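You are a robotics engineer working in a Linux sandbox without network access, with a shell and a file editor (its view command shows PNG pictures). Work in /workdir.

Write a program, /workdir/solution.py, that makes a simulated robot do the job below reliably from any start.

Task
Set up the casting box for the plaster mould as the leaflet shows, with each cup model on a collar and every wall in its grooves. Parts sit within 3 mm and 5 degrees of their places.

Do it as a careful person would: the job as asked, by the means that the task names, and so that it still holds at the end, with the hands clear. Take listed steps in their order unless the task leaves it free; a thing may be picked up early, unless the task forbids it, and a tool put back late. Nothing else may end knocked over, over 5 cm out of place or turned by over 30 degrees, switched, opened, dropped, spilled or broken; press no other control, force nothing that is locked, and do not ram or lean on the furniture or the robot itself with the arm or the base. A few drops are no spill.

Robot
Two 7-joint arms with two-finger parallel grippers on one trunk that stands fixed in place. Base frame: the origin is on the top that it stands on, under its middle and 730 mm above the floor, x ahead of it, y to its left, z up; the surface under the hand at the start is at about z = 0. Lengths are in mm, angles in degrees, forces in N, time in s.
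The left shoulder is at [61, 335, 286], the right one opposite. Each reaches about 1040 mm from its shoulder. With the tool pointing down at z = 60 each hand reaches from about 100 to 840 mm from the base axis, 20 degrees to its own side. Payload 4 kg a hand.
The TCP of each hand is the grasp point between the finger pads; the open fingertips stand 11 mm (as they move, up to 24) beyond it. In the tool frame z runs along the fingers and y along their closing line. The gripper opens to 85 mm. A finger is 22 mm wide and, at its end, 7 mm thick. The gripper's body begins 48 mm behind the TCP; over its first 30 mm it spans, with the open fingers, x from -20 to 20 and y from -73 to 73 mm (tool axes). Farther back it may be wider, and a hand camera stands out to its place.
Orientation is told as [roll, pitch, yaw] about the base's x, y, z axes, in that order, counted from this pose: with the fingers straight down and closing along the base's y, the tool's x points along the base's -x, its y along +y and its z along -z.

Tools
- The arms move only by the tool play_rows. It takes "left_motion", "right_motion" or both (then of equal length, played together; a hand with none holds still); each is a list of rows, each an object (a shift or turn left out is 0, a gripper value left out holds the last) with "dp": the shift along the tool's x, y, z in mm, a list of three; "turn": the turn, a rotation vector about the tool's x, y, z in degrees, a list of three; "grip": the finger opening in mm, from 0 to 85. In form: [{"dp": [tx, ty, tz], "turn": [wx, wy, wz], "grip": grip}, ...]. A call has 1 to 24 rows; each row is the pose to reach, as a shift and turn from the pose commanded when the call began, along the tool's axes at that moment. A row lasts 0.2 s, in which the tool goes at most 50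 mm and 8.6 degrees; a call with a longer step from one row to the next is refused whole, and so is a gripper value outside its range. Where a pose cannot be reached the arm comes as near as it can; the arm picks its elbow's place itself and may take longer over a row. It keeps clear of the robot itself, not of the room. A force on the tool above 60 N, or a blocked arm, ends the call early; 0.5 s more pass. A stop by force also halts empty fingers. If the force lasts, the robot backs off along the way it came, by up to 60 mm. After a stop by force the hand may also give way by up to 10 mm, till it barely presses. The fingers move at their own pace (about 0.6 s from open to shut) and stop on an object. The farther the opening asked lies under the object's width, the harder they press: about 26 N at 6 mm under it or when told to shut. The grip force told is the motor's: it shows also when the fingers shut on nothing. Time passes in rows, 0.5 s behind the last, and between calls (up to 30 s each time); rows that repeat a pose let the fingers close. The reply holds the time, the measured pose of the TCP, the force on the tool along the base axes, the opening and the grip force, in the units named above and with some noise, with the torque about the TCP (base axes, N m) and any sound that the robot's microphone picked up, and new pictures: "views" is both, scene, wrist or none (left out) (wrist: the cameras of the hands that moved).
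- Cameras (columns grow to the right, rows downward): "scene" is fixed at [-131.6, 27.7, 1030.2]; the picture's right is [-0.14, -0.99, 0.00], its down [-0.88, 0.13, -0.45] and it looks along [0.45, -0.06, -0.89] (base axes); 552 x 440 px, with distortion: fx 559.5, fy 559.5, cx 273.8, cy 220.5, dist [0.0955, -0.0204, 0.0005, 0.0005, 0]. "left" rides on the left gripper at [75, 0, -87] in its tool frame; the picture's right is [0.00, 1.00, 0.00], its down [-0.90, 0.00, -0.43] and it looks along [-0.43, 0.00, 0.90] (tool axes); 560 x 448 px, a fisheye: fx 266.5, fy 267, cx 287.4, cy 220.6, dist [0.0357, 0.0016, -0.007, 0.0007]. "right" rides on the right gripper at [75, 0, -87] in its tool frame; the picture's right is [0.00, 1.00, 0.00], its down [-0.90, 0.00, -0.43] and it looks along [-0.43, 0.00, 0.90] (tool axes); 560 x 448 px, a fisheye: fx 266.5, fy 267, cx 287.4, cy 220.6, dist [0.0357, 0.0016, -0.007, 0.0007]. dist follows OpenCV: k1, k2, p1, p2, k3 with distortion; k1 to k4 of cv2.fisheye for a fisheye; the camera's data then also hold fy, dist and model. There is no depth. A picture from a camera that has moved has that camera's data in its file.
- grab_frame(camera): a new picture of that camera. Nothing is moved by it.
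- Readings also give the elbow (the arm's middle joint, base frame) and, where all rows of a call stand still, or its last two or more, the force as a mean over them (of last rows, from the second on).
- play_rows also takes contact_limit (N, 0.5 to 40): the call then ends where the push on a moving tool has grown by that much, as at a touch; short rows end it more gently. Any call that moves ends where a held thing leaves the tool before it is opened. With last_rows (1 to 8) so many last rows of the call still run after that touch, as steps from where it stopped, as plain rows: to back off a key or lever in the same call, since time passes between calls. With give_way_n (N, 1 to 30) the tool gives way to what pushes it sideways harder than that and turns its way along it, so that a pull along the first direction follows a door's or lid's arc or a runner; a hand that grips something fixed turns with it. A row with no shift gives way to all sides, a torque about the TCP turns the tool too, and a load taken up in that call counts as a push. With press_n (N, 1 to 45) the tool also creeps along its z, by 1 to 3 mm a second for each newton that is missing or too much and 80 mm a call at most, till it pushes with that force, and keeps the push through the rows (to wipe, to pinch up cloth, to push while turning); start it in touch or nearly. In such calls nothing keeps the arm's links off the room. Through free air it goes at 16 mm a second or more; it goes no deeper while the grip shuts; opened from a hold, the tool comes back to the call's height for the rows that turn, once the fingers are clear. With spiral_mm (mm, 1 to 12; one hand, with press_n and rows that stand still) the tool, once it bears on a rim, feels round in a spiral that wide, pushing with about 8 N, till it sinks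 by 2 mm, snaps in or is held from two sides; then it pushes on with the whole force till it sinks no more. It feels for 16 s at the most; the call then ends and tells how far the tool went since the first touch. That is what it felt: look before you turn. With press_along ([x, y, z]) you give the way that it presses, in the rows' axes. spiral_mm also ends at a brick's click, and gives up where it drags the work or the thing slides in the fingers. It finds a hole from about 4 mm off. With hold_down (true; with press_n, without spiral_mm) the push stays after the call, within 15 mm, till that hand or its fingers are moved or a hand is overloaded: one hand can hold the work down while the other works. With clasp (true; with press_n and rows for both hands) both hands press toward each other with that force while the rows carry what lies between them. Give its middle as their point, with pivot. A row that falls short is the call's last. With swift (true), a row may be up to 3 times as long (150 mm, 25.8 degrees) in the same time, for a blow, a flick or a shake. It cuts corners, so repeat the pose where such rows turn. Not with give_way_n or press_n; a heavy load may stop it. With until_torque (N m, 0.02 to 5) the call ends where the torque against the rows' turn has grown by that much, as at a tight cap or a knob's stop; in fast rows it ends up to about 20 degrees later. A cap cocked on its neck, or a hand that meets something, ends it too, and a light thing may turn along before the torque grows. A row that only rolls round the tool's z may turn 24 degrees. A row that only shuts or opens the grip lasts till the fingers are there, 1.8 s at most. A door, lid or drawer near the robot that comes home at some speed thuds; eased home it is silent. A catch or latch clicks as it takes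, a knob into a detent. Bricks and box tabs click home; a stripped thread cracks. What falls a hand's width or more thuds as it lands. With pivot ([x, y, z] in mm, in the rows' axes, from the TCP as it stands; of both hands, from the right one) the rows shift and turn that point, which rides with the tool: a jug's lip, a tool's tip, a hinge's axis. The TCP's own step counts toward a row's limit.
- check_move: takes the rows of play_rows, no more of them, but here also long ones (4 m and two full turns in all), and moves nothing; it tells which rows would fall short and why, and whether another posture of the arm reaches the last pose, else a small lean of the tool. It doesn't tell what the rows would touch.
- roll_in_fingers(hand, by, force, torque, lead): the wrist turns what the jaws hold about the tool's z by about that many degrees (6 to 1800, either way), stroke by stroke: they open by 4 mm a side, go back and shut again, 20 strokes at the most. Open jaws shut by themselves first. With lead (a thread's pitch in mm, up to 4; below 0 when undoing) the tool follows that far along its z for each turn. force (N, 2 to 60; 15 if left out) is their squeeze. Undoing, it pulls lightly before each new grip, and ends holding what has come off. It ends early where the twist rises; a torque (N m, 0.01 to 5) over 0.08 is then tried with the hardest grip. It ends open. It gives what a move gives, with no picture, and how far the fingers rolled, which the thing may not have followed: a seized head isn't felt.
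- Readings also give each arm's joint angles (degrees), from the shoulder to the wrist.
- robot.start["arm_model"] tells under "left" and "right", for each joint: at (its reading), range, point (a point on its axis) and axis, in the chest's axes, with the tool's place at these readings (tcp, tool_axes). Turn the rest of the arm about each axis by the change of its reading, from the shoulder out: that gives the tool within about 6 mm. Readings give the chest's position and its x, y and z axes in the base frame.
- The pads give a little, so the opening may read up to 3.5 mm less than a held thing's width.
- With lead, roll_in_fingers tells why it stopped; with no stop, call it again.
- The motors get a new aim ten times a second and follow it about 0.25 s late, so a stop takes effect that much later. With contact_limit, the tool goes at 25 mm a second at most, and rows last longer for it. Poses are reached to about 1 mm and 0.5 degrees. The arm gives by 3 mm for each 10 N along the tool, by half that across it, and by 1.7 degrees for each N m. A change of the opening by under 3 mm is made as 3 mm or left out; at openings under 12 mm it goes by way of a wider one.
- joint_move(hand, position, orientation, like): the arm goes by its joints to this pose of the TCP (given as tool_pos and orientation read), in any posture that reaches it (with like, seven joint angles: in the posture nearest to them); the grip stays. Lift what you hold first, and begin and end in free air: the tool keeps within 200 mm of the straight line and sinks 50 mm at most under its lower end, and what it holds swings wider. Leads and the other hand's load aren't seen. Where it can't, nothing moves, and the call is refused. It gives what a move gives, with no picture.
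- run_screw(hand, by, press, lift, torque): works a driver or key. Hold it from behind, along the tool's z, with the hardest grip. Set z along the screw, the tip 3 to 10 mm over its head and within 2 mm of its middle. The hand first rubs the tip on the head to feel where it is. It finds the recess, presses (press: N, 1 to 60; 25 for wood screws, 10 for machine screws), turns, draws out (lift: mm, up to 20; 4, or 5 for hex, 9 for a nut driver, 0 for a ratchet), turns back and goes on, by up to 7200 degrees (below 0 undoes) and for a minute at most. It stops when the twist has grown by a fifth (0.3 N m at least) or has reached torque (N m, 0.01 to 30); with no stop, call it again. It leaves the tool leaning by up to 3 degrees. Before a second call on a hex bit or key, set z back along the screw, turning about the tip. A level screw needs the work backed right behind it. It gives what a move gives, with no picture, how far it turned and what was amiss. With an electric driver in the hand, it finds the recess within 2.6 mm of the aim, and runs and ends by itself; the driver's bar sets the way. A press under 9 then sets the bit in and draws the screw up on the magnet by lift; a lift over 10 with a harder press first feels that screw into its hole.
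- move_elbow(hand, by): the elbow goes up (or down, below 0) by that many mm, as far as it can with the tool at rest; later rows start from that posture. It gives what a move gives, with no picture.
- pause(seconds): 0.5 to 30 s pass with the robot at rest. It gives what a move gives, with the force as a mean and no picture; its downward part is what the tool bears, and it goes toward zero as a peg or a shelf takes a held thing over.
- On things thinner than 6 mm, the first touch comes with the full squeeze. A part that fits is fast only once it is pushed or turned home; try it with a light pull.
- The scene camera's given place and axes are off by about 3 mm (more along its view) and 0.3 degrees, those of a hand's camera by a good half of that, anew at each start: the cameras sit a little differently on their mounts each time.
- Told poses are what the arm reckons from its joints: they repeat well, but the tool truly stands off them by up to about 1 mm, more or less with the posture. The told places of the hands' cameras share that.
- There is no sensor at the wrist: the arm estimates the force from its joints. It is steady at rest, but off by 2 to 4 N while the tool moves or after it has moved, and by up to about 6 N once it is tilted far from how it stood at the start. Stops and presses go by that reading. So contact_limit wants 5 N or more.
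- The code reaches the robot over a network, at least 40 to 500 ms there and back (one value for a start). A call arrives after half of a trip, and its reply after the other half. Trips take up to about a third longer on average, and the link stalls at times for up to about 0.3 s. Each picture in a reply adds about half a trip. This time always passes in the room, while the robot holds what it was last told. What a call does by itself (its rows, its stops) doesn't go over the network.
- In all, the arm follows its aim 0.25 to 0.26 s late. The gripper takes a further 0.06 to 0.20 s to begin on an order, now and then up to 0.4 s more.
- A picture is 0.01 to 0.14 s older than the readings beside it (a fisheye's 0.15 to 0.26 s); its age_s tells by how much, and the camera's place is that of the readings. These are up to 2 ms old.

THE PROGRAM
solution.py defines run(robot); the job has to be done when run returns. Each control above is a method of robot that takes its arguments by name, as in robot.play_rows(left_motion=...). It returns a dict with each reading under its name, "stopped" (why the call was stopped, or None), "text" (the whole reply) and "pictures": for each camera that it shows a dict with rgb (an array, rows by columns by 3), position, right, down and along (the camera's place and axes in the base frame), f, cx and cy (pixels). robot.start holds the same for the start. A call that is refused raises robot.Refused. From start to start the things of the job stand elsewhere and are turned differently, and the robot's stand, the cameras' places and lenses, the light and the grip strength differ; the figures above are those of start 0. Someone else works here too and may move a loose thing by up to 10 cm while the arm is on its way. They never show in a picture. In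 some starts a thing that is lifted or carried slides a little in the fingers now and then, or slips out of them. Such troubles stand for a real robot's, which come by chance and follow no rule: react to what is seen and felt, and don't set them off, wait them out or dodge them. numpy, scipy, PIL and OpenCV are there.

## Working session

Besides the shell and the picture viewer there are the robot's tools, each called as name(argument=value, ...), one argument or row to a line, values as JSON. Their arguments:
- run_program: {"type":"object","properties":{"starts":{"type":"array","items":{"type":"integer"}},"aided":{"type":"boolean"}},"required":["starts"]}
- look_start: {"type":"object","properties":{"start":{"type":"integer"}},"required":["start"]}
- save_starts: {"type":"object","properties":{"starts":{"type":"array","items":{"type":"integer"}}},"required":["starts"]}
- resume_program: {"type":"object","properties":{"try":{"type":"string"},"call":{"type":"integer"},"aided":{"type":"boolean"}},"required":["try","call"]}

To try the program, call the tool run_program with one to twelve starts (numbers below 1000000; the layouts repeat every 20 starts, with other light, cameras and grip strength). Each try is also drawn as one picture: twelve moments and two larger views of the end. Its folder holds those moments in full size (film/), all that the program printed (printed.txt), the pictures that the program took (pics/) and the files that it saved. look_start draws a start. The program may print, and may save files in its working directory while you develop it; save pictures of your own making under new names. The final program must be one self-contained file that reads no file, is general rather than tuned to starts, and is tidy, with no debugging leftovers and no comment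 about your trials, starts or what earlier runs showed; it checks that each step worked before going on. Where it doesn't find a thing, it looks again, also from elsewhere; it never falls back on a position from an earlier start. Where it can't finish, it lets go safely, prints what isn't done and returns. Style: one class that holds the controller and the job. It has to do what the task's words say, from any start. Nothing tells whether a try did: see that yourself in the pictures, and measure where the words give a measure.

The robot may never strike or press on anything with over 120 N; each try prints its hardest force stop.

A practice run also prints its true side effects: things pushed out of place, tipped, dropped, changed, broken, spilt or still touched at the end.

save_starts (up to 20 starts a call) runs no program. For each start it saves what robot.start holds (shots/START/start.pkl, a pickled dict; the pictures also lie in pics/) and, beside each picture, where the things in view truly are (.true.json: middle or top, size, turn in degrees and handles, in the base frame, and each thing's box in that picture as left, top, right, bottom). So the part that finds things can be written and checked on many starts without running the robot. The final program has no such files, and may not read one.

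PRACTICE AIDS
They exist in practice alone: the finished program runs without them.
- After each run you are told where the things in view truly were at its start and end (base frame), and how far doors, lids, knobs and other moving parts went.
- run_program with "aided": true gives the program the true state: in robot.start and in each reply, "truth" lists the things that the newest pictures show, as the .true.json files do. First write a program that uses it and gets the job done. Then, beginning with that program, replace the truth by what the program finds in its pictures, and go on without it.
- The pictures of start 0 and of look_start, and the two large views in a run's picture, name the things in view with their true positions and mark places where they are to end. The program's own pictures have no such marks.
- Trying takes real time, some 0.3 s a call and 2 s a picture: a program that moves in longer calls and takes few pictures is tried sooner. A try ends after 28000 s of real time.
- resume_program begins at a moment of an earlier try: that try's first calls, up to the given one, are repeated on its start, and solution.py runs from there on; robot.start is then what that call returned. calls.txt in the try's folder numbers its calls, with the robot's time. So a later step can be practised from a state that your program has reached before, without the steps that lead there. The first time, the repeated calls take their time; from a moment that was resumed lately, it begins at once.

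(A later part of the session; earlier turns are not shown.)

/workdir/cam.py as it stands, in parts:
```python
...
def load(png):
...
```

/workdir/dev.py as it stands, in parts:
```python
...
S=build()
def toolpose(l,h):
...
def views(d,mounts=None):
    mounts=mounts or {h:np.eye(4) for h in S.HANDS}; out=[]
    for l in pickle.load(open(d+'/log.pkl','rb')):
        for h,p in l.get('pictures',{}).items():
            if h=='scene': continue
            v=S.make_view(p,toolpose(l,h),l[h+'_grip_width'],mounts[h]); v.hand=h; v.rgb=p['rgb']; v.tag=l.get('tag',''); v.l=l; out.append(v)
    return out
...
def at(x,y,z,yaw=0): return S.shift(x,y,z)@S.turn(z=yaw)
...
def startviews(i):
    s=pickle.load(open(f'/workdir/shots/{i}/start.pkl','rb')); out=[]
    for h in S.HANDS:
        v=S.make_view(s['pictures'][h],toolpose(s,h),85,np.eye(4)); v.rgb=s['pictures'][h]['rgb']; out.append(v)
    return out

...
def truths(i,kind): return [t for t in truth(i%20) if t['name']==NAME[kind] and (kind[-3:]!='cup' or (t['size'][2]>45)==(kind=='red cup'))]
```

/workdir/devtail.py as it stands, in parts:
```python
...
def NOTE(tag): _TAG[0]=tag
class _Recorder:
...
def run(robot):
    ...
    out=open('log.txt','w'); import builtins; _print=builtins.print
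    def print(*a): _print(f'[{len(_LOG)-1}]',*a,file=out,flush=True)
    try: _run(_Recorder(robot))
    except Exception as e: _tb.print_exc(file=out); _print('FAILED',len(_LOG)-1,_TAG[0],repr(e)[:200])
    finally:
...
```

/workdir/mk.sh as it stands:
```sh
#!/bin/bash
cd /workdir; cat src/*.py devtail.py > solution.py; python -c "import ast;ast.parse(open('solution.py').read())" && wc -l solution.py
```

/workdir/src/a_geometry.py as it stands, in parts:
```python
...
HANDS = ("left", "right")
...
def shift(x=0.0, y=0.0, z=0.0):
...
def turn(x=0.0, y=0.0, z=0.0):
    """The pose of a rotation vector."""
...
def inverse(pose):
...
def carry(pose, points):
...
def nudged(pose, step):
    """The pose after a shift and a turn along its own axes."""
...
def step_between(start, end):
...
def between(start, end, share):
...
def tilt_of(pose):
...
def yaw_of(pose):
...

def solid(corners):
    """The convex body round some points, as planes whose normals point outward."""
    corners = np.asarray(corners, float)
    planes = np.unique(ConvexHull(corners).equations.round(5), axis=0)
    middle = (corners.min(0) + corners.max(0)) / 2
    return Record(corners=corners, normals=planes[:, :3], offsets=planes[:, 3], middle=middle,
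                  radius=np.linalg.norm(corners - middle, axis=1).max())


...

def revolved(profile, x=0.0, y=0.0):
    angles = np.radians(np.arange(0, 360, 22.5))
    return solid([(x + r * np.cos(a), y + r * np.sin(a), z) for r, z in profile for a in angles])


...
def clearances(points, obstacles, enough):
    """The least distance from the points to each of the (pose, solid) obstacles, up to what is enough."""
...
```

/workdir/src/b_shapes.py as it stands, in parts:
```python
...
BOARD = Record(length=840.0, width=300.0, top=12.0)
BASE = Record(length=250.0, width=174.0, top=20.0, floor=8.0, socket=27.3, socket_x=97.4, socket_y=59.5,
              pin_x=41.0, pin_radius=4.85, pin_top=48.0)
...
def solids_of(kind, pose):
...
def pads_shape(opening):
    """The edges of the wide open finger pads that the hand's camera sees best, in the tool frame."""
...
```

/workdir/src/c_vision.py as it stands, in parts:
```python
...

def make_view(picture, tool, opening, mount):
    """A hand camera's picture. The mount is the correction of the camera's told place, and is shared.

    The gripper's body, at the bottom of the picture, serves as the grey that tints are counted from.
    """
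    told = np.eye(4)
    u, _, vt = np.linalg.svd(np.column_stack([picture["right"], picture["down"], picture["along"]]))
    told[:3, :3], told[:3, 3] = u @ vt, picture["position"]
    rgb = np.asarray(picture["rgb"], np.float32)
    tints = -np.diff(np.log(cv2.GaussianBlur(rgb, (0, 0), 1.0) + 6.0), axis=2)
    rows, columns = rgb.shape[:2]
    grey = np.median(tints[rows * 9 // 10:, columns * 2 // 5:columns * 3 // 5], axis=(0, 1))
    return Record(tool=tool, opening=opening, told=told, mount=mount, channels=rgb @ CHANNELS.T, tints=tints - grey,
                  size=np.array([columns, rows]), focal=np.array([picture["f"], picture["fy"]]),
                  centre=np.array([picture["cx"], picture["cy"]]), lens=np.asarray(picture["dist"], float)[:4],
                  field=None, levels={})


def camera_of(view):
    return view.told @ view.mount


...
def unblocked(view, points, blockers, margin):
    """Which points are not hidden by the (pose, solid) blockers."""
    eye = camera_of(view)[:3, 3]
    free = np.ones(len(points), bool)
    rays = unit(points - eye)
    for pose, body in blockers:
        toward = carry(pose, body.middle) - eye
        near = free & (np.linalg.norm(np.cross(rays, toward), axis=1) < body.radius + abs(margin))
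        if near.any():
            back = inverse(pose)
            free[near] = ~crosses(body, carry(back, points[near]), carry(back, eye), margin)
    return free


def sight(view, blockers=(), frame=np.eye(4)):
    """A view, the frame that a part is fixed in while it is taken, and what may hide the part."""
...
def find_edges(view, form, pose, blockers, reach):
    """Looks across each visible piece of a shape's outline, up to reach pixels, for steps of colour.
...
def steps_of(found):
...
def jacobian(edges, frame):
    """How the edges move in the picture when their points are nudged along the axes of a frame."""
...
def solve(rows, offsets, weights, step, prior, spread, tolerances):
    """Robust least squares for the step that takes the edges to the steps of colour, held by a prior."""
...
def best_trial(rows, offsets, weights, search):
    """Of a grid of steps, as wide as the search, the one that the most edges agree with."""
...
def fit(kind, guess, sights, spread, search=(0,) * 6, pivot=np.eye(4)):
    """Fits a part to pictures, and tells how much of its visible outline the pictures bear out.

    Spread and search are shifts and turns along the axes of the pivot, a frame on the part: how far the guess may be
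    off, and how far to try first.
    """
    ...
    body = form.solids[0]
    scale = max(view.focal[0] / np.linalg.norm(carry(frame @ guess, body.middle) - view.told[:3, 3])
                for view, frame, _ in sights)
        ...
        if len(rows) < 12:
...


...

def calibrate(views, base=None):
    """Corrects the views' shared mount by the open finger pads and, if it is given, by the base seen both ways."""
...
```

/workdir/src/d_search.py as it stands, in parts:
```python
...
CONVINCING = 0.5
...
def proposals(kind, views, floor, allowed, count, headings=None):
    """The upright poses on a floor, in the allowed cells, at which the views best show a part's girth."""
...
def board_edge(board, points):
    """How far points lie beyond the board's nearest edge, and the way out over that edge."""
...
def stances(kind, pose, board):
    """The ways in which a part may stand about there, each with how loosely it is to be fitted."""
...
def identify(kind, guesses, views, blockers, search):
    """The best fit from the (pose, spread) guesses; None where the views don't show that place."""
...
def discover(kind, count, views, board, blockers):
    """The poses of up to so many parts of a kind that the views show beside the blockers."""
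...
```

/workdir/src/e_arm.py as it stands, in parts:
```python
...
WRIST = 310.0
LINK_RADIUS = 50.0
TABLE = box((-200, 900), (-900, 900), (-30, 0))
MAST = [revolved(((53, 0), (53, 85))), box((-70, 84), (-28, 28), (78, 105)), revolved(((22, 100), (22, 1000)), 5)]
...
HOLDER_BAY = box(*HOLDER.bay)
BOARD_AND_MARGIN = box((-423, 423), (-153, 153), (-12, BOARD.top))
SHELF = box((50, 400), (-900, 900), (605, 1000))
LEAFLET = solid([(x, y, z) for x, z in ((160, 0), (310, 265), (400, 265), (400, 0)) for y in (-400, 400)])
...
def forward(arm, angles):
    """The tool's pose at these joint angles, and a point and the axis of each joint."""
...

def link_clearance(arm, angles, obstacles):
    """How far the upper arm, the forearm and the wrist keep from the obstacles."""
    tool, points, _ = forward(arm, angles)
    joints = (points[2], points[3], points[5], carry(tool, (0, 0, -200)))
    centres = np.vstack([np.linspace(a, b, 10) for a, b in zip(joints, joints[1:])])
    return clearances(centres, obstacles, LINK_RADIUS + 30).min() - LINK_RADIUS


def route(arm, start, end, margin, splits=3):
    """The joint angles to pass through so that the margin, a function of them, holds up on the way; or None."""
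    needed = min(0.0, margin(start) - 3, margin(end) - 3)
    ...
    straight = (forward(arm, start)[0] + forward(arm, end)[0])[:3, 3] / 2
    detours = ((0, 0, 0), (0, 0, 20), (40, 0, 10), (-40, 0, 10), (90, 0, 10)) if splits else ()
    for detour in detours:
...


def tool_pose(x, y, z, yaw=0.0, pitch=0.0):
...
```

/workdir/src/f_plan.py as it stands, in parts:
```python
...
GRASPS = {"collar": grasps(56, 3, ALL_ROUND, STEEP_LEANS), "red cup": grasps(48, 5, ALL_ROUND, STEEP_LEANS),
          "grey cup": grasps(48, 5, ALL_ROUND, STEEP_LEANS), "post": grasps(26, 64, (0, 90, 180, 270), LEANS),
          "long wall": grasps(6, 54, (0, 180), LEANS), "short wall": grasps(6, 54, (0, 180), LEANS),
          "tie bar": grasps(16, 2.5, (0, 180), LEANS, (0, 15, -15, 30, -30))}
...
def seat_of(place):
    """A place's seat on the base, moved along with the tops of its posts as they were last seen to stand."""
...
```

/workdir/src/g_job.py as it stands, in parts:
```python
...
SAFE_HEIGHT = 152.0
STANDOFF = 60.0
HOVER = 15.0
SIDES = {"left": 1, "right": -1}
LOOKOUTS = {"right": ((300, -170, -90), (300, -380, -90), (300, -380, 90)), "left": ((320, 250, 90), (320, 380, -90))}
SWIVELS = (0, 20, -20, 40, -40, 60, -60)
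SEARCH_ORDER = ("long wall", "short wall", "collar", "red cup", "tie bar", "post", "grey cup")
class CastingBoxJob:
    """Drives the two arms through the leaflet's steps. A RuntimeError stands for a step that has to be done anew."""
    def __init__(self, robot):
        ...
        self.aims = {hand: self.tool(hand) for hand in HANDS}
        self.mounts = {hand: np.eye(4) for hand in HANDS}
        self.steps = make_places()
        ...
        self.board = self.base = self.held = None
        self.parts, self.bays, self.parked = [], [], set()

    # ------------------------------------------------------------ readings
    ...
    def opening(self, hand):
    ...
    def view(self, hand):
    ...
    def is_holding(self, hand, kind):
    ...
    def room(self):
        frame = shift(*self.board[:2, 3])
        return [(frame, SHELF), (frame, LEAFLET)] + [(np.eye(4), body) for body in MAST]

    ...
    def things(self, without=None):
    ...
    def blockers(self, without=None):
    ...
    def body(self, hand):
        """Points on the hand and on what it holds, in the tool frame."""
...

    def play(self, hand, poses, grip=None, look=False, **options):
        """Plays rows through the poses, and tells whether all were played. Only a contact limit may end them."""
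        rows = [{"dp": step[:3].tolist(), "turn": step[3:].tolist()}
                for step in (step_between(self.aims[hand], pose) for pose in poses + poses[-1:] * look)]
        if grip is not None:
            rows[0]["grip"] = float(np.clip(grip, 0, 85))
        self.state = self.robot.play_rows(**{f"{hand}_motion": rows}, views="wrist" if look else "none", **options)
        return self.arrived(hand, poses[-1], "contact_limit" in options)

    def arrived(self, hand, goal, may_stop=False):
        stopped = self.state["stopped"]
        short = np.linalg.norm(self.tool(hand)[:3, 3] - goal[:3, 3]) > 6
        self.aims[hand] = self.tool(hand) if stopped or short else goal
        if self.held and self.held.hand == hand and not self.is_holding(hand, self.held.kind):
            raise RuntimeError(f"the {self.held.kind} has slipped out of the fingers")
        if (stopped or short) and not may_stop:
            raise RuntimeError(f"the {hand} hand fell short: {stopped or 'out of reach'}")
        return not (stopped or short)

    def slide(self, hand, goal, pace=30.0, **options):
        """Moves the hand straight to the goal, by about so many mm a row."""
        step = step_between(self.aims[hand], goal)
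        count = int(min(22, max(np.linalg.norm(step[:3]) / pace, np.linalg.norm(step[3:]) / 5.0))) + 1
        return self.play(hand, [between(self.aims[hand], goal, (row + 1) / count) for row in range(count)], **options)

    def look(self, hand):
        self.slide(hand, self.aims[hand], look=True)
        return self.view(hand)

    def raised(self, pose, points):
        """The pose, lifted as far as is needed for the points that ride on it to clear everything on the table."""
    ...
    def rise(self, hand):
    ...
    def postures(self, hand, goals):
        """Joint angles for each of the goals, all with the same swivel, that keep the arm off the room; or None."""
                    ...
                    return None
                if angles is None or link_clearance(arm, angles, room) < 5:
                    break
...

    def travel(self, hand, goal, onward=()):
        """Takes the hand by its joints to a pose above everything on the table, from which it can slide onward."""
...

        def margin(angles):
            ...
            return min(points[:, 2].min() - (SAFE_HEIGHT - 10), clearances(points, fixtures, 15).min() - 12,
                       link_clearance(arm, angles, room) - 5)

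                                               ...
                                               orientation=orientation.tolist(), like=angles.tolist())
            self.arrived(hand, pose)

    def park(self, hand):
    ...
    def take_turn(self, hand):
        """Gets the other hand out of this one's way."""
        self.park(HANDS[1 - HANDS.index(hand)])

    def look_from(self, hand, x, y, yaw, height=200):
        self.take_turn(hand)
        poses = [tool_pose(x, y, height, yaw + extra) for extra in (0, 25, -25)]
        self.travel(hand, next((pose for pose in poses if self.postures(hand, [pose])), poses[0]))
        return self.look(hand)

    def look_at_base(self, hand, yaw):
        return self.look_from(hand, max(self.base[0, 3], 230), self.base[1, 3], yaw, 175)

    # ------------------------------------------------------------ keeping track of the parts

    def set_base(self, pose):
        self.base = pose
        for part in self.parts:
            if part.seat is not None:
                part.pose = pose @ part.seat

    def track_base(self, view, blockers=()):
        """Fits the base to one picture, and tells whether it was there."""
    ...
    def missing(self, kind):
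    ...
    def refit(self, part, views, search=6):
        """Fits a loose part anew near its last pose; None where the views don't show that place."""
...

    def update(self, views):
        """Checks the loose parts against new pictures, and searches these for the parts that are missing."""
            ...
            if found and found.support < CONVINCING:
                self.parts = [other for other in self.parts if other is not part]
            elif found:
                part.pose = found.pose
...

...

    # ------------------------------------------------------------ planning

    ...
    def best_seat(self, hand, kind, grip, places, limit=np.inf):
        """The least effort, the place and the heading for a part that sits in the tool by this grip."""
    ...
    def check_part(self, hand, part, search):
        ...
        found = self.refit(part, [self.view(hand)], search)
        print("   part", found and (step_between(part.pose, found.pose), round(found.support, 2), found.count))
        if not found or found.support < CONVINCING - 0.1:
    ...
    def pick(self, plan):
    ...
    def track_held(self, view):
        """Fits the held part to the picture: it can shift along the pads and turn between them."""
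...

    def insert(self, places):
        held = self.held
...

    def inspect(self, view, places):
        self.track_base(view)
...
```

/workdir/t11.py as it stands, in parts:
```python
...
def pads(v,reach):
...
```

View /workdir/view/a.png

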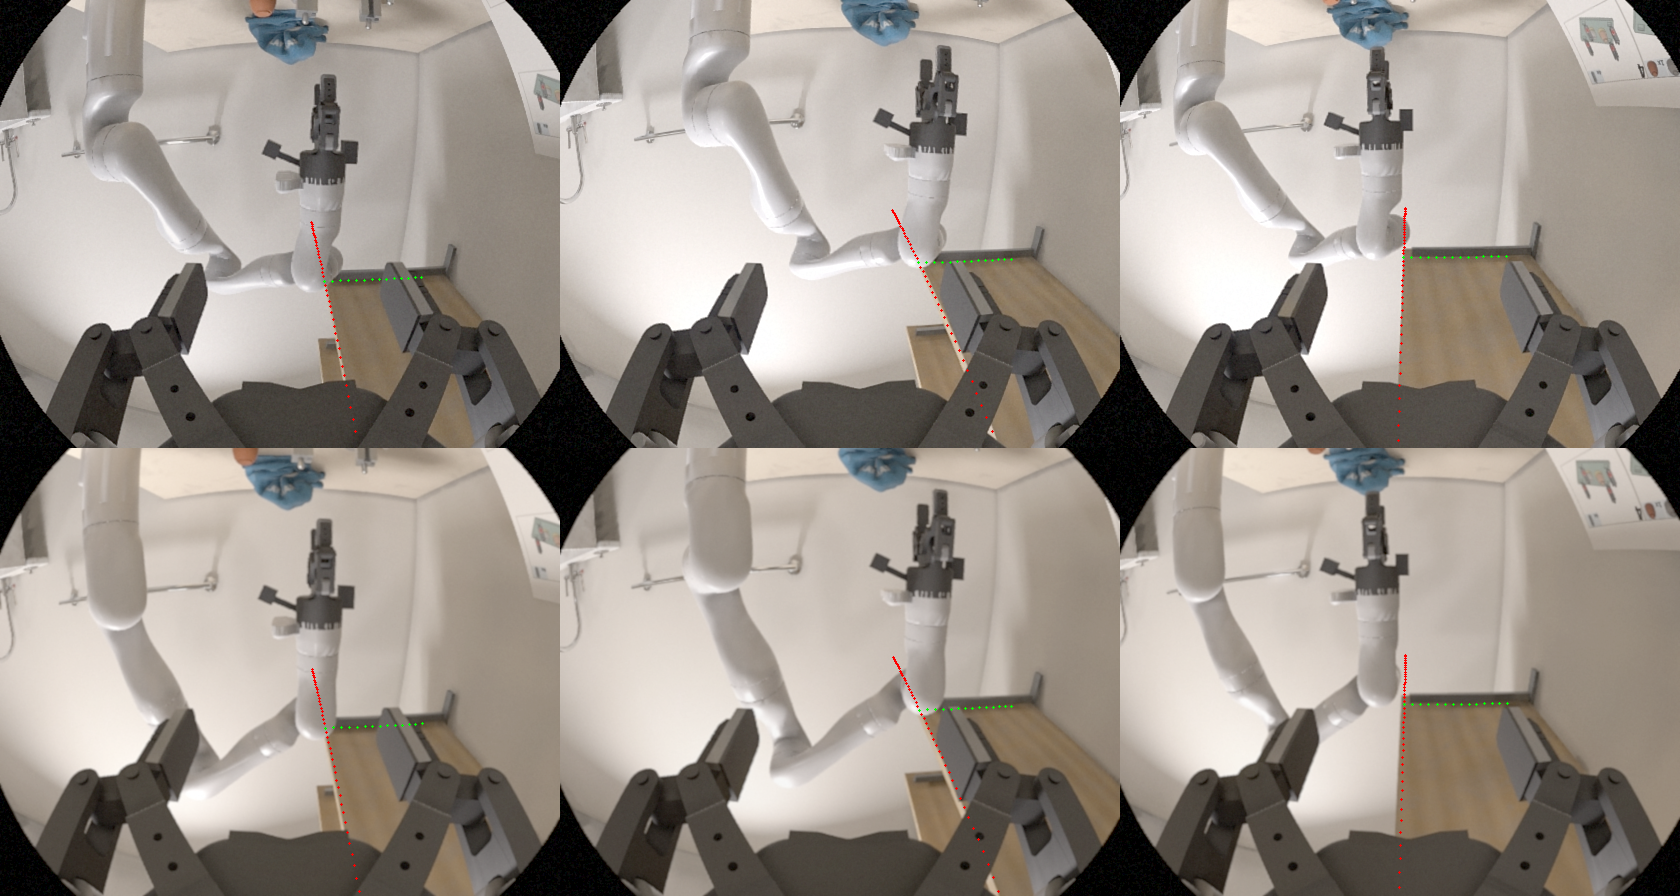

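```bash
cd /workdir && python - <<'E'
def sub(p,pairs):
    s=open(p).read()
    for a,b in pairs:
        if isinstance(a,tuple):
            i=s.index(a[0]); j=s.index(a[1],i) if a[1] else len(s); s=s[:i]+b+s[j:]
        else:
            assert a in s,a
            s=s.replace(a,b)
    open(p,'w').write(s)
open('ed.py','w').write('''def sub(p,pairs):
    p='/workdir/src/'+p; s=open(p).read()
    for a,b in pairs:
        if isinstance(a,tuple):
            i=s.index(a[0]); j=s.index(a[1],i) if a[1] else len(s); s=s[:i]+b+s[j:]
        else:
            assert a in s,a
            s=s.replace(a,b)
    open(p,'w').write(s)
''')
sub('src/a_geometry.py',[(('def solid(corners):','def revolved'),'''def solid(corners, bevels=()):
    """The convex body round some points, as planes whose normals point outward.

    Bevels are the normals of further planes that touch it, to make distances from an edge truer.
    """
    corners = np.asarray(corners, float)
    planes = np.unique(ConvexHull(corners).equations.round(5), axis=0)
    planes = np.vstack([planes, *[np.r_[normal, -(corners @ normal).max()] for normal in map(unit, np.array(bevels))]])
    middle = (corners.min(0) + corners.max(0)) / 2
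    return Record(corners=corners, normals=planes[:, :3], offsets=planes[:, 3], middle=middle,
                  radius=np.linalg.norm(corners - middle, axis=1).max())


def box(xs, ys, zs, bevels=()):
    return solid(list(product(xs, ys, zs)), bevels)


''')])
sub('src/b_shapes.py',[("floor=8.0","floor=9.0")])
sub('src/c_vision.py',[(('def make_view','    rgb = '),'''def told_camera(picture):
    pose = shift(*picture["position"])
    u, _, vt = np.linalg.svd(np.column_stack([picture["right"], picture["down"], picture["along"]]))
    pose[:3, :3] = u @ vt
    return pose


def make_view(picture, tool, opening, mount):
    """A hand camera's picture. The mount is the camera's pose in the tool frame, and is shared by its views.

    The gripper's body, at the bottom of the picture, serves as the grey that tints are counted from.
    """
'''),("told=told, ",""),("view.told @ view.mount","view.tool @ view.mount"),("view.told[:3, 3]","camera_of(view)[:3, 3]"),
(('def calibrate(',None),'''def calibrate(views):
    """Corrects the views' shared mount by where they show the wide open finger pads."""
    mount, told = views[0].mount, views[0].mount.copy()
    for stage, tolerances in enumerate(((2, 1.5), (1.5, 1), (1, 0.8))):
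        found = [find_edges(view, pads_shape(view.opening), view.tool, [], 4 if stage else 14) for view in views]
        rows = np.vstack([-jacobian(edges, camera_of(view)) for edges, view in zip(found, views)])
        offsets, weights = steps_of(found)
        step = np.zeros(6) if stage else best_trial(rows, offsets, weights, np.array([5, 5, 6, 0, 0, 0]))
        mount[:] = nudged(mount, solve(rows, offsets, weights, step, step_between(mount, told),
                                       (2, 2, 2, 0.03, 0.03, 0.08), tolerances))
''')])
sub('src/d_search.py',[("view.told[:3, 3]","camera_of(view)[:3, 3]")])
sub('src/e_arm.py',[("LINK_RADIUS = 50.0\n",""),("SHELF = box((50, 400), (-900, 900), (605, 1000))","SHELF = box((55, 400), (-900, 900), (616, 1000), [(-1, 0, -0.4), (-1, 0, -1), (-0.4, 0, -1)])"),
(('def link_clearance','def route'),'''def link_clearance(arm, angles, obstacles):
    """How far the upper arm, the forearm and the wrist keep from the obstacles."""
    tool, points, _ = forward(arm, angles)
    links = ((points[2], points[3], 50), (points[3], points[4], 47), (points[4], points[5], 39),
             (points[5], carry(tool, (0, 0, -200)), 41))
    return min(clearances(np.linspace(start, end, 9), obstacles, radius + 30).min() - radius
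               for start, end, radius in links)


'''),("(-40, 0, 10), (90, 0, 10))","(-40, 0, 10), (90, 0, 10), (-80, 0, 10))")])
sub('src/g_job.py',[("self.mounts = {hand: np.eye(4) for hand in HANDS}",'self.mounts = {hand: inverse(self.tool(hand)) @ told_camera(robot.start["pictures"][hand]) for hand in HANDS}'),
("link_clearance(arm, angles, room) < 5","link_clearance(arm, angles, room) < 10"),("link_clearance(arm, angles, room) - 5","link_clearance(arm, angles, room) - 8")])
s=open('dev.py').read()
s=s.replace("    mounts=mounts or {h:np.eye(4) for h in S.HANDS}; out=[]\n    for l in pickle.load(open(d+'/log.pkl','rb')):","    L=pickle.load(open(d+'/log.pkl','rb')); mounts={} if mounts is None else mounts; out=[]\n    for h in S.HANDS: mounts[h]=S.inverse(toolpose(L[0],h))@S.told_camera(L[0]['pictures'][h])\n    for n,l in enumerate(L):").replace("v.l=l;","v.l=l; v.n=n;").replace("85,np.eye(4))","85,S.inverse(toolpose(s,h))@S.told_camera(s['pictures'][h]))")
open('dev.py','w').write(s)
E
cat > t14.py <<'E'
from dev import *
for d in sys.argv[1:]:
    i=int(d.split('start')[1]); M={}; V=views('runs/'+d,M)
    b=truths(i,'base')[0]; base=at(*b['centre'][:2],11.5,b['yaw'])
    for h in S.HANDS:
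        own=[v for v in V if v.hand==h and v.opening>84][:7]; out=[]; m0=M[h].copy()
        for v in own:
            M[h][:]=m0; S.calibrate([v]); out.append(M[h][:3,3].copy())
        M[h][:]=m0; S.calibrate(own)
        fs=[S.identify('base',S.stances('base',base,None),[v],[],6) for v in own[1:]]
        print(d,h,M[h][:3,3],'max',np.abs(np.array(out)-M[h][:3,3]).max(0),*[f.pose[:3,3]-base[:3,3] for f in fs if f and f.count>400])
E
python t14.py 013_start3 013_start0 $(ls runs | grep 012_)
```

```text
013_start3 left [ 74.07  -1.62 -88.62] max [0.04 0.06 0.07] [-0.65 -0.05  0.32] [-0.97  0.4   0.15]
013_start3 right [ 74.2   -0.45 -85.57] max [0.06 0.06 0.13] [-1.   -0.69 -0.54] [-0.35 -0.95 -0.56] [-0.61 -0.94 -0.59]
013_start0 left [ 77.07  -3.36 -87.48] max [0.04 0.08 0.03] [-0.28  0.02 -0.99] [ 0.16  1.34 -1.24]
013_start0 right [ 75.25  -0.78 -85.34] max [0.05 0.09 0.05] [-0.61  0.68 -1.49] [-0.14 -0.63 -1.62]
012_start10 left [ 75.5   -0.9  -87.96] max [0.05 0.07 0.06] [ 0.41 -1.04 -1.14] [ 1.11 -0.31 -1.18] [ 0.67  0.58 -1.43] [-0.04  1.11 -1.76]
012_start10 right [ 75.91   2.61 -88.62] max [0.04 0.06 0.1 ] [ 0.2   0.38 -1.1 ] [ 0.85  0.09 -1.34] [ 0.2  -1.02 -1.39]
012_start14 left [ 76.42  -1.32 -86.9 ] max [0.06 0.1  0.13] [-0.17 -0.62  0.03] [ 0.12 -0.44  0.21] [0.19 0.09 0.03] [-0.96 -0.84 -0.53]
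012_start14 right [ 75.44   0.13 -91.04] max [0.22 0.09 1.76] [-0.46 -0.35  0.08] [0.57 0.19 0.25] [ 0.22 -0.5   0.34]
012_start15 left [ 74.31   0.31 -85.39] max [0.05 0.05 0.11] [ 1.08 -0.48 -0.35] [ 1.35  0.75 -0.31] [ 1.18 -1.65  0.16]
012_start15 right [ 74.57  -0.94 -88.24] max [0.05 0.03 0.1 ]
012_start17 left [ 72.19  -0.92 -85.81] max [0.09 0.05 0.22] [ 0.59  0.36 -0.49] [ 0.36  0.87 -0.31] [ 0.55  0.44 -0.32] [ 1.13  1.03 -1.31]
012_start17 right [ 71.72   0.44 -84.77] max [0.04 0.05 0.09] [1.02 0.13 0.4 ] [ 0.55 -0.09  0.41]
012_start2 left [ 77.23  -1.01 -90.91] max [0.08 0.07 0.22] [-0.64 -0.05 -0.05] [ 0.07 -0.39  0.09] [ 0.27  0.54 -0.01] [-1.47 -0.46 -0.39]
012_start2 right [ 75.65  -0.49 -88.08] max [0.1  0.06 0.14] [-0.33 -0.57  0.  ] [-0.53 -0.54  0.39]
012_start3 left [ 74.05  -1.63 -88.66] max [0.18 0.12 1.02] [-0.58  0.05  0.17] [-0.5   0.49 -0.01]
012_start3 right [ 74.18  -0.46 -85.59] max [0.05 0.05 0.17] [-0.6  -0.69 -0.52] [-0.43 -1.15 -0.5 ]
012_start6 left [ 73.78  -0.08 -86.95] max [0.08 0.06 0.15] [-0.    0.07 -0.05] [ 0.31  0.21 -0.11] [-0.32 -0.63 -0.31]
012_start6 right [ 77.02   2.31 -88.99] max [0.19 0.09 0.16] [-0.16  0.33  0.3 ]
012_start7 left [ 74.12   0.08 -84.7 ] max [0.08 0.13 0.19] [ 0.27 -0.06 -1.73] [ 0.16  0.23 -1.89] [ 0.14  0.12 -2.04]
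012_start7 right [ 76.57  -0.11 -89.  ] max [0.12 0.17 0.33] [ 0.29  0.37 -1.23] [ 0.63  0.28 -1.33] [ 0.49 -0.04 -1.22]
```

```bash
cd /workdir && python - <<'E'
from ed import sub
sub('g_job.py',[
(('LOOKOUTS = ','SWIVELS'),'''LOOKOUTS = (("left", 280, 20, 90), ("left", 320, 250, 90), ("left", 320, 380, -90), ("left", 300, 130, -90),
            ("right", 280, 40, -90), ("right", 300, -170, -90), ("right", 300, -380, -90), ("right", 300, -380, 90),
            ("right", 300, -100, 90))
MOST_SETBACKS = 14
'''),
("self.parts, self.bays, self.parked = [], [], set()","self.parts, self.bays, self.parked = [], [], set()\n        self.active = HANDS[0]"),
("        frame = shift(*self.board[:2, 3])\n","        frame = shift(NEAREST_BOARD) if self.board is None else shift(*self.board[:2, 3])\n"),
(('    def play(self','    def slide('),'''    def play(self, hand, poses, grip=None, look=False, **options):
        """Plays rows through poses on a line, and tells whether all were played. Only a contact limit may end them."""
        start, goal = self.aims[hand], poses[-1]
        rows = [{"dp": step[:3].tolist(), "turn": step[3:].tolist()}
                for step in (step_between(start, pose) for pose in poses + [goal] * look)]
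        if grip is not None:
            rows[0]["grip"] = float(np.clip(grip, 0, 85))
        self.state = self.robot.play_rows(**{f"{hand}_motion": rows}, views="wrist" if look else "none", **options)
        if self.state["stopped"] and "contact_limit" in options:
            way, gone = (goal - start)[:3, 3], (self.tool(hand) - start)[:3, 3]
            self.aims[hand] = between(start, goal, np.clip(gone @ way / (way @ way), 0, 1))
            self.check_hold(hand)
            return False
        self.check_arrival(hand, goal)
        return True

    def check_hold(self, hand):
        if self.held and self.held.hand == hand and not self.is_holding(hand, self.held.kind):
            kind, self.held = self.held.kind, None
            raise RuntimeError(f"the {kind} has slipped out of the fingers")

    def check_arrival(self, hand, goal):
        short = self.state["stopped"] or np.linalg.norm((self.tool(hand) - goal)[:3, 3]) > 6
        self.aims[hand] = self.tool(hand) if short else goal
        self.check_hold(hand)
        if short:
            raise RuntimeError(f"the {hand} hand fell short: {self.state['stopped'] or 'out of reach'}")

'''),
("            self.arrived(hand, pose)","            self.check_arrival(hand, pose)"),
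("        self.park(HANDS[1 - HANDS.index(hand)])\n","        self.park(HANDS[1 - HANDS.index(hand)])\n        self.active = hand\n"),
(('    def look_from(','    # ------------------------------------------------------------ keeping'),'''    def look_from(self, hand, x, y, yaw, height=200):
        self.take_turn(hand)
        if self.opening(hand) < 80:
            self.rise(hand)
            self.slide(hand, self.aims[hand], grip=85)
        poses = [tool_pose(x, y, height, yaw + extra) for extra in (0, 25, -25)]
        self.travel(hand, next((pose for pose in poses if self.postures(hand, [pose])), poses[0]))
        return self.look(hand)

    def look_at(self, point, yaw=90):
        """A picture from above a point, by the hand that works there."""
        hand = self.active if abs(point[1]) < 150 else HANDS[int(point[1] < 0)]
        return self.look_from(hand, np.clip(point[0], 270, self.board[0, 3] + 20), np.clip(point[1], -520, 520), yaw, 180)

'''),
(('    def update(self','    # ------------------------------------------------------------ planning'),'''    def forget(self, part):
        self.parts = [other for other in self.parts if other is not part]
        for place in self.places:
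            place.part = None if place.part is part else place.part

    def update(self, views):
        """Checks the base and the loose parts against new pictures, and searches these for what is missing."""
        found = identify("base", stances("base", self.base, self.board), views, self.things(), 6)
        if found and found.support > CONVINCING:
            self.set_base(found.pose)
        elif found and found.count > 300:
            for pose in discover("base", 1, views, self.board, []):
                self.set_base(pose @ turn(z=180 * (pose[:3, 0] @ self.base[:3, 0] < 0)))
        for part in [part for part in self.parts if part.seat is None]:
            found = self.refit(part, views)
            if found and found.support < CONVINCING:
                print("   gone", part.kind, part.pose[:3, 3], round(found.support, 2), found.count)
                self.forget(part)
            elif found:
                part.pose = found.pose
        for kind in filter(self.missing, SEARCH_ORDER):
            for pose in discover(kind, self.missing(kind), views, self.board, self.blockers() + self.bays):
                print("   found", kind, pose[:3, 3], round(tilt_of(pose)))
                self.parts.append(Record(kind=kind, pose=pose, seat=None))
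                self.bays += [(pose, HOLDER_BAY)] * ("wall" in kind)

    def survey(self):
        """Calibrates the cameras, and finds the board, the base and the parts."""
        NOTE("survey")
        for hand in HANDS:
            if self.aims[hand][2, 3] > 230:
                self.slide(hand, shift(x=-70) @ self.aims[hand])
                self.slide(hand, shift(z=215 - self.aims[hand][2, 3]) @ self.aims[hand])
        views = [self.look_from(*lookout) for lookout in LOOKOUTS]
        for hand in HANDS:
            calibrate([view for view in views if view.mount is self.mounts[hand]])
        boards = proposals("board", views, 0.0, True, 1, np.arange(81, 99.1, 0.75))
        bases = boards and discover("base", 1, views, boards[0], [])
        if not bases:
            raise RuntimeError("the base is not to be seen")
        self.base = bases[0]
        self.board = fit("board", boards[0], [sight(view, self.blockers()) for view in views],
                         (5, 5, 0.1, 0.02, 0.02, 1), (4, 4, 0, 0, 0, 0)).pose
        print("board", self.board[:3, 3], yaw_of(self.board), "base", self.base[:3, 3], yaw_of(self.base))
        self.update(views)

    def search(self, spot):
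        """Looks at a spot from two sides, and then from farther and farther lookouts until no part is missing."""
        NOTE("search")
        views = [self.look_at(spot, yaw) for yaw in (90, -90)]
        self.update(views)
        for lookout in sorted(LOOKOUTS, key=lambda lookout: np.linalg.norm(lookout[1:3] - spot[:2])):
            if any(map(self.missing, SEARCH_ORDER)):
                views.append(self.look_from(*lookout))
                self.update(views)

'''),
(('    def insert(self','    def inspect('),'''    def lower(self, seat, entry):
        """Lowers the held part along the axis of a seat, and tells whether it got there.

        Where a chamfer pushes the hand aside, the way down goes on from there.
        """
        held = self.held
        pose = seat @ shift(z=entry + 3)
        self.slide(held.hand, pose @ shift(z=HOVER - 8) @ inverse(held.grip), 3)
        self.slide(held.hand, pose @ inverse(held.grip), 3)
        height = entry + 3
        for _ in range(4):
            drops = [*np.arange(1.5, min(7.5, height), 1.5),
                     *np.linspace(min(7.5, height), height + 1.5, int(min(17, height / 2.5)) + 2)]
            before = step_between(seat, self.tool(held.hand) @ held.grip)
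            free = self.play(held.hand, [pose @ shift(z=-drop) @ inverse(held.grip) for drop in drops], contact_limit=8)
            offset = step_between(seat, self.tool(held.hand) @ held.grip)
            print("   lower", before, offset, free, self.state[f"{held.hand}_wrist_force"])
            if offset[2] < 2.0:
                return True
            if offset[2] > min(height, entry) - 1.0:
                break
            pose, height = seat @ shift(*offset[:3]), offset[2]
        return False

    def insert(self, places):
        """Sets the held part into the best of the places."""
        held = self.held
        hand = held.hand
        _, place, heading = self.best_seat(hand, held.kind, held.grip, [p for p in places if p.kind == held.kind])
        if place is None:
            raise RuntimeError(f"the {held.kind} can't be set in as it is held")

        def seat():
            return self.base @ seat_of(place) @ turn(z=heading)

        def hover():
            return seat() @ shift(z=place.entry + HOVER) @ inverse(held.grip)

        NOTE("carry " + held.kind)
        self.travel(hand, self.raised(hover(), self.body(hand)), [seat() @ inverse(held.grip)])
        for _ in range(3):
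            NOTE("hover " + held.kind)
            self.slide(hand, hover(), look=True)
            view = self.view(hand)
            self.track_held(view)
            hidden = solids_of(held.kind, view.tool @ held.grip)
            if not self.track_base(view, hidden):
                raise RuntimeError("the base is not where it was")
            self.inspect(view, place.posts, hidden)
            NOTE("lower " + held.kind)
            if self.lower(seat(), place.entry):
                return self.release(place)
            height = step_between(seat(), self.tool(hand) @ held.grip)[2]
            self.slide(hand, shift(*(place.entry + HOVER - height) * seat()[:3, 2]) @ self.aims[hand], 8)
        raise RuntimeError(f"the {held.kind} doesn't go home")

    def let_go(self):
        """Opens the fingers, and draws the hand back from the part that it has set down."""
        held, hand = self.held, self.held.hand
        part, self.held = Record(kind=held.kind, pose=self.tool(hand) @ held.grip, seat=None), None
        self.parts.append(part)
        self.slide(hand, self.aims[hand], grip=GRASPS[held.kind].width + 10)
        self.slide(hand, self.aims[hand] @ shift(z=-STANDOFF), 15)
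        return part

    def release(self, place):
        NOTE("release " + place.kind)
        hand, part = self.held.hand, self.let_go()
        place.part, part.seat = part, inverse(self.base) @ part.pose
        self.slide(hand, self.aims[hand], grip=85, look=True)
        view = self.view(hand)
        self.track_base(view)
        self.inspect(view, [place])

    def put_back(self):
        NOTE("put back")
        held = self.held
        goal = held.origin @ inverse(held.grip)
        self.travel(held.hand, self.raised(goal, self.body(held.hand)), [goal])
        self.slide(held.hand, shift(z=35) @ goal)
        self.slide(held.hand, shift(z=-3) @ goal, 2.5, contact_limit=8)
        self.let_go()

'''),
(('    def inspect(',None),'''    def inspect(self, view, places, hidden=()):
        for place in places:
            part = place.part
            found = fit(part.kind, part.seat, [sight(view, self.blockers(part) + list(hidden), self.base)],
                        (2, 2, 1, 0.5, 0.5, 2), (2, 2, 0, 0, 0, 0))
            print("   seat", part.kind, step_between(place.seat, found.pose), round(found.support, 2), found.count)
            if found.support > CONVINCING and found.count > 60:
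                part.seat, part.pose = found.pose, self.base @ found.pose

    # ------------------------------------------------------------ the whole job

    def next_places(self):
        """The open places of the first step that isn't done. Posts go in from the side where the board bears the base."""
        places = next(filter(None, ([place for place in step if place.part is None] for step in self.steps)), [])
        if places and places[0].kind == "post":
            return [min(places, key=lambda place: board_edge(self.board, (self.base @ place.seat)[:2, 3])[0])]
        return places

    def build(self):
        if self.base is None:
            self.survey()
        while places := self.next_places():
            plan = self.plan(places)
            if plan is None:
                raise RuntimeError(f"no {places[0].kind} is within reach")
            print(plan.part.kind, plan.hand, plan.part.pose[:3, 3], "lean", round(180 - tilt_of(plan.grasp)), "cost", round(plan.cost), self.state["time"])
            self.pick(plan)
            self.insert(places)
            if places[0].kind == "post" and self.next_places()[0].kind != "post":
                NOTE("inspect")
                for yaw in (90, -90):
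                    view = self.look_at(self.base[:3, 3], yaw)
                    self.track_base(view)
                    self.inspect(view, self.steps[2])

    def recover(self):
        """Frees the hand, and looks anew at where it was."""
        NOTE("recover")
        hand, spot = self.active, self.aims[self.active][:3, 3]
        if self.held:
            self.put_back()
        elif spot[2] < SAFE_HEIGHT:
            self.slide(hand, self.aims[hand] @ shift(z=-30), 10)
        if self.base is not None:
            self.search(spot)

    def run(self):
        for setbacks in range(MOST_SETBACKS):
            try:
                if setbacks:
                    self.recover()
                self.build()
                break
            except (RuntimeError, self.robot.Refused) as error:
                print("SETBACK", error)
        for hand in HANDS:
            self.park(hand)


def run(robot):
    CastingBoxJob(robot).run()
'''),
("        self.parts = [other for other in self.parts if other is not part]\n        self.held = Record","        self.forget(part)\n        self.held = Record"),
("MOST_SETBACKS = 14","MOST_SETBACKS = 6"),
])
sub('e_arm.py',[("SHELF = box","NEAREST_BOARD = 300.0\nSHELF = box")])
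s=open('devtail.py').read()
s=s.replace("    def print(*a): _print(f'[{len(_LOG)-1}]',*a,file=out,flush=True)","""    def print(*a):
        _print(f'[{len(_LOG)-1}]',*a,file=out,flush=True)
        if str(a[0]).startswith(('SETBACK','Not','All')): _print(len(_LOG)-1,_TAG[0]+':',' '.join(map(str,a)).replace('SETBACK ','')[:110])""")
open('devtail.py','w').write(s)
sub('g_job.py',[('''print("   part", found and (step_between(part.pose, found.pose), round(found.support, 2), found.count))''','''print("   part", *([step_between(part.pose, found.pose), round(found.support, 2), found.count] if found else []))''')])
E
./mk.sh
```

```text
1357 solution.py
```

run_program(
  starts=[0,3,6,14],
)

```text
start 0: the program ran to its end; ended at 717 s after 252 calls; force stops 0; side effects: none; picture: runs/014_start0/film.png
truly, at the start (base frame, mm): casting base middle [248.0, -34.0, 35.0], turned -6.0 degrees; model collar middle [281.0, -218.0, 19.0], turned 13.0 degrees; cup model middle [283.0, -420.0, 38.0], turned -70.0 degrees; model collar middle [155.0, -293.0, 7.0], turned -102.0 degrees; cup model middle [350.0, -405.0, 32.0], turned -90.0 degrees; corner post middle [350.0, -230.0, 68.0], turned -98.0 degrees; corner post middle [350.0, -315.0, 68.0], turned -93.0 degrees; corner post middle [435.0, -230.0, 68.0], turned 2.0 degrees; corner post middle [435.0, -315.0, 68.0], turned 7.0 degrees; long wall middle [435.0, 255.0, 66.0], turned -90.0 degrees; long wall middle [375.0, 255.0, 66.0], turned -90.0 degrees; short wall middle [315.0, 255.0, 66.0], turned -90.0 degrees; short wall middle [255.0, 255.0, 66.0], turned -90.0 degrees; tie bar middle [465.0, 75.0, 19.0], turned -92.0 degrees; tie bar middle [492.0, -130.0, 19.0], turned -83.0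 degrees; wall holder middle [345.0, 255.0, 28.0], turned -90.0 degrees
truly, at the end (base frame, mm): casting base middle [248.0, -34.0, 35.0], turned -6.0 degrees; model collar middle [288.0, -39.0, 38.0], turned -172.0 degrees; cup model middle [287.0, -38.0, 71.0], turned -151.0 degrees; model collar middle [207.0, -30.0, 37.0], turned 177.0 degrees; cup model middle [206.0, -30.0, 64.0], turned -6.0 degrees; corner post middle [155.0, 36.0, 74.0], turned -96.0 degrees; corner post middle [338.0, -104.0, 76.0], turned 84.0 degrees; corner post middle [143.0, -83.0, 73.0], turned -6.0 degrees; corner post middle [350.0, 15.0, 77.0], turned 174.0 degrees; long wall middle [240.0, -94.0, 73.0], turned -6.0 degrees; long wall middle [253.0, 25.0, 73.0], turned -6.0 degrees; short wall middle [149.0, -23.0, 71.0], turned -96.0 degrees; short wall middle [344.0, -45.0, 74.0], turned 84.0 degrees; tie bar middle [346.0, -44.0, 124.0], turned -95.0 degrees; tie bar middle [147.0, -23.0, 121.0], turned -96.0 degrees; blue t-shirt middle [328.0, -626.0, 32.0], its own corners (two of the hem, then the upper outer ends) [[249.0, -630.0, 1.0], [321.0, -622.0, 1.0], [378.0, -724.0, 1.0], [274.0, -549.0, 1.0]], the middle of its top edge [412.0, -648.0, 5.0], 20% lying open
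real 400 cpu 45 calls 253 pics 70

start 3: the program ran to its end; ended at 865 s after 366 calls; force stops 0; side effects: mould wall is still touched; picture: runs/014_start3/film.png
truly, at the start (base frame, mm): casting base middle [211.0, -79.0, 36.0], turned 58.0 degrees; model collar middle [383.0, -474.0, 19.0], turned 157.0 degrees; cup model middle [138.0, -440.0, 32.0], turned -85.0 degrees; model collar middle [233.0, -382.0, 19.0], turned 93.0 degrees; cup model middle [301.0, -463.0, 32.0], turned -90.0 degrees; corner post middle [300.0, -288.0, 68.0], turned -98.0 degrees; corner post middle [300.0, -373.0, 68.0], turned -93.0 degrees; corner post middle [385.0, -288.0, 68.0], turned 2.0 degrees; corner post middle [385.0, -373.0, 68.0], turned 7.0 degrees; long wall middle [384.0, 197.0, 66.0], turned -90.0 degrees; long wall middle [324.0, 197.0, 66.0], turned -90.0 degrees; short wall middle [264.0, 197.0, 66.0], turned -90.0 degrees; short wall middle [204.0, 197.0, 66.0], turned -90.0 degrees; tie bar middle [414.0, 18.0, 19.0], turned -92.0 degrees; tie bar middle [415.0, -162.0, 19.0], turned -88.0 degrees; mould board middle [310.0, -93.0, 6.0], turned -90.0 degrees
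truly, at the end (base frame, mm): casting base middle [211.0, -79.0, 36.0], turned 58.0 degrees; model collar middle [233.0, -44.0, 39.0], turned 141.0 degrees; cup model middle [189.0, -113.0, 72.0], turned 3.0 degrees; model collar middle [189.0, -114.0, 39.0], turned -104.0 degrees; cup model middle [233.0, -44.0, 66.0], turned 59.0 degrees; corner post middle [313.0, -28.0, 77.0], turned 148.0 degrees; corner post middle [211.0, 36.0, 77.0], turned -122.0 degrees; corner post middle [210.0, -194.0, 77.0], turned 58.0 degrees; corner post middle [108.0, -131.0, 77.0], turned -31.0 degrees; long wall middle [159.0, -48.0, 74.0], turned -122.0 degrees; long wall middle [262.0, -111.0, 74.0], turned -122.0 degrees; short wall middle [289.0, 524.0, 151.0], turned -80.0 degrees; short wall middle [203.0, 197.0, 66.0], turned -90.0 degrees; tie bar middle [414.0, 18.0, 19.0], turned -92.0 degrees; tie bar middle [415.0, -162.0, 19.0], turned -88.0 degrees; blue t-shirt middle [278.0, -676.0, 32.0], its own corners (two of the hem, then the upper outer ends) [[199.0, -680.0, 1.0], [271.0, -672.0, 1.0], [328.0, -774.0, 1.0], [224.0, -599.0, 1.0]], the middle of its top edge [362.0, -698.0, 5.0], 20% lying open
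27 approach collar: the collar is not where it was
219 lower short wall: the short wall doesn't go home
254 lower short wall: the short wall doesn't go home
290 lower short wall: the short wall doesn't go home
328 lower short wall: the short wall doesn't go home
364 lower short wall: the short wall doesn't go home
real 531 cpu 52 calls 367 pics 90

start 6: the program ran to its end; ended at 382 s after 138 calls; force stops 0; side effects: none; picture: runs/014_start6/film.png
truly, at the start (base frame, mm): casting base middle [217.0, 59.0, 36.0], turned -79.0 degrees; model collar middle [394.0, -306.0, 19.0], turned 62.0 degrees; cup model middle [127.0, -247.0, 26.0], turned 90.0 degrees; model collar middle [218.0, -336.0, 19.0], turned 177.0 degrees; cup model middle [300.0, -305.0, 32.0], turned -90.0 degrees; corner post middle [300.0, -130.0, 68.0], turned -98.0 degrees; corner post middle [300.0, -215.0, 68.0], turned -93.0 degrees; corner post middle [385.0, -130.0, 68.0], turned 2.0 degrees; corner post middle [385.0, -215.0, 68.0], turned 7.0 degrees; long wall middle [385.0, 355.0, 66.0], turned -90.0 degrees; long wall middle [325.0, 355.0, 66.0], turned -90.0 degrees; short wall middle [265.0, 355.0, 66.0], turned -90.0 degrees; short wall middle [205.0, 355.0, 66.0], turned -90.0 degrees; tie bar middle [375.0, 155.0, 19.0], turned -72.0 degrees; tie bar middle [415.0, -5.0, 19.0], turned -88.0 degrees; mould board middle [310.0, 65.0, 6.0], turned -90.0 degrees
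truly, at the end (base frame, mm): casting base middle [217.0, 59.0, 36.0], turned -79.0 degrees; model collar middle [225.0, 19.0, 39.0], turned 148.0 degrees; cup model middle [127.0, -247.0, 26.0], turned 90.0 degrees; model collar middle [209.0, 99.0, 39.0], turned 128.0 degrees; cup model middle [209.0, 99.0, 66.0], turned -124.0 degrees; corner post middle [300.0, -130.0, 68.0], turned -98.0 degrees; corner post middle [300.0, -215.0, 68.0], turned -93.0 degrees; corner post middle [385.0, -130.0, 68.0], turned 2.0 degrees; corner post middle [385.0, -215.0, 68.0], turned 7.0 degrees; long wall middle [385.0, 355.0, 66.0], turned -90.0 degrees; long wall middle [325.0, 355.0, 66.0], turned -90.0 degrees; short wall middle [265.0, 355.0, 66.0], turned -90.0 degrees; short wall middle [205.0, 355.0, 66.0], turned -90.0 degrees; tie bar middle [375.0, 155.0, 19.0], turned -72.0 degrees; tie bar middle [415.0, -5.0, 19.0], turned -88.0 degrees; blue t-shirt middle [278.0, -526.0, 32.0], its own corners (two of the hem, then the upper outer ends) [[199.0, -530.0, 1.0], [271.0, -522.0, 1.0], [327.0, -624.0, 1.0], [223.0, -449.0, 1.0]], the middle of its top edge [362.0, -548.0, 5.0], 20% lying open
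27 approach collar: the collar is not where it was
89 approach red cup: the right hand fell short: stopped in row 5 (right hand): the arm was blocked (upper arm on something outside)
100 approach red cup: the right hand fell short: stopped in row 5 (right hand): the arm was blocked (upper arm on something outside)
111 approach red cup: the right hand fell short: stopped in row 5 (right hand): the arm was blocked (upper arm on something outside)
123 approach red cup: the right hand fell short: stopped in row 5 (right hand): the arm was blocked (upper arm on something outside)
134 approach red cup: the right hand fell short: stopped in row 5 (right hand): the arm was blocked (upper arm on something outside)
real 223 cpu 48 calls 139 pics 40

start 14: the program ran to its end; ended at 693 s after 286 calls; force stops 0; side effects: none; picture: runs/014_start14/film.png
truly, at the start (base frame, mm): casting base middle [292.0, 120.0, 36.0], turned 92.0 degrees; model collar middle [260.0, -80.0, 19.0], turned -90.0 degrees; cup model middle [287.0, -260.0, 38.0], turned -63.0 degrees; model collar middle [179.0, -163.0, 7.0], turned -103.0 degrees; cup model middle [498.0, -179.0, 32.0], turned 122.0 degrees; corner post middle [350.0, -80.0, 68.0], turned -98.0 degrees; corner post middle [350.0, -165.0, 68.0], turned -93.0 degrees; corner post middle [435.0, -80.0, 68.0], turned 2.0 degrees; corner post middle [435.0, -165.0, 68.0], turned 7.0 degrees; long wall middle [435.0, 405.0, 66.0], turned -90.0 degrees; long wall middle [375.0, 405.0, 66.0], turned -90.0 degrees; short wall middle [315.0, 405.0, 66.0], turned -90.0 degrees; short wall middle [255.0, 405.0, 66.0], turned -90.0 degrees; tie bar middle [465.0, 225.0, 19.0], turned -92.0 degrees; tie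 bar middle [465.0, 45.0, 19.0], turned -88.0 degrees; mould board middle [360.0, 115.0, 6.0], turned -90.0 degrees
truly, at the end (base frame, mm): casting base middle [292.0, 120.0, 36.0], turned 92.0 degrees; model collar middle [294.0, 79.0, 39.0], turned 16.0 degrees; cup model middle [294.0, 79.0, 72.0], turned 101.0 degrees; model collar middle [291.0, 161.0, 39.0], turned -161.0 degrees; cup model middle [291.0, 161.0, 66.0], turned -176.0 degrees; corner post middle [230.0, 217.0, 77.0], turned -88.0 degrees; corner post middle [349.0, 219.0, 77.0], turned -178.0 degrees; corner post middle [355.0, 24.0, 77.0], turned 91.0 degrees; corner post middle [235.0, 21.0, 77.0], turned 2.0 degrees; long wall middle [352.0, 122.0, 74.0], turned -88.0 degrees; long wall middle [233.0, 119.0, 74.0], turned -89.0 degrees; short wall middle [295.0, 23.0, 74.0], turned 2.0 degrees; short wall middle [289.0, 218.0, 74.0], turned -179.0 degrees; tie bar middle [289.0, 220.0, 124.0], turned 1.0 degrees; tie bar middle [295.0, 21.0, 124.0], turned 2.0 degrees; blue t-shirt middle [328.0, -476.0, 32.0], its own corners (two of the hem, then the upper outer ends) [[249.0, -480.0, 1.0], [321.0, -472.0, 1.0], [377.0, -574.0, 1.0], [273.0, -399.0, 1.0]], the middle of its top edge [412.0, -498.0, 5.0], 20% lying open
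28 approach collar: the collar is not where it was
248 grip tie bar: the tie bar has slipped out of the fingers
real 404 cpu 47 calls 287 pics 80
```

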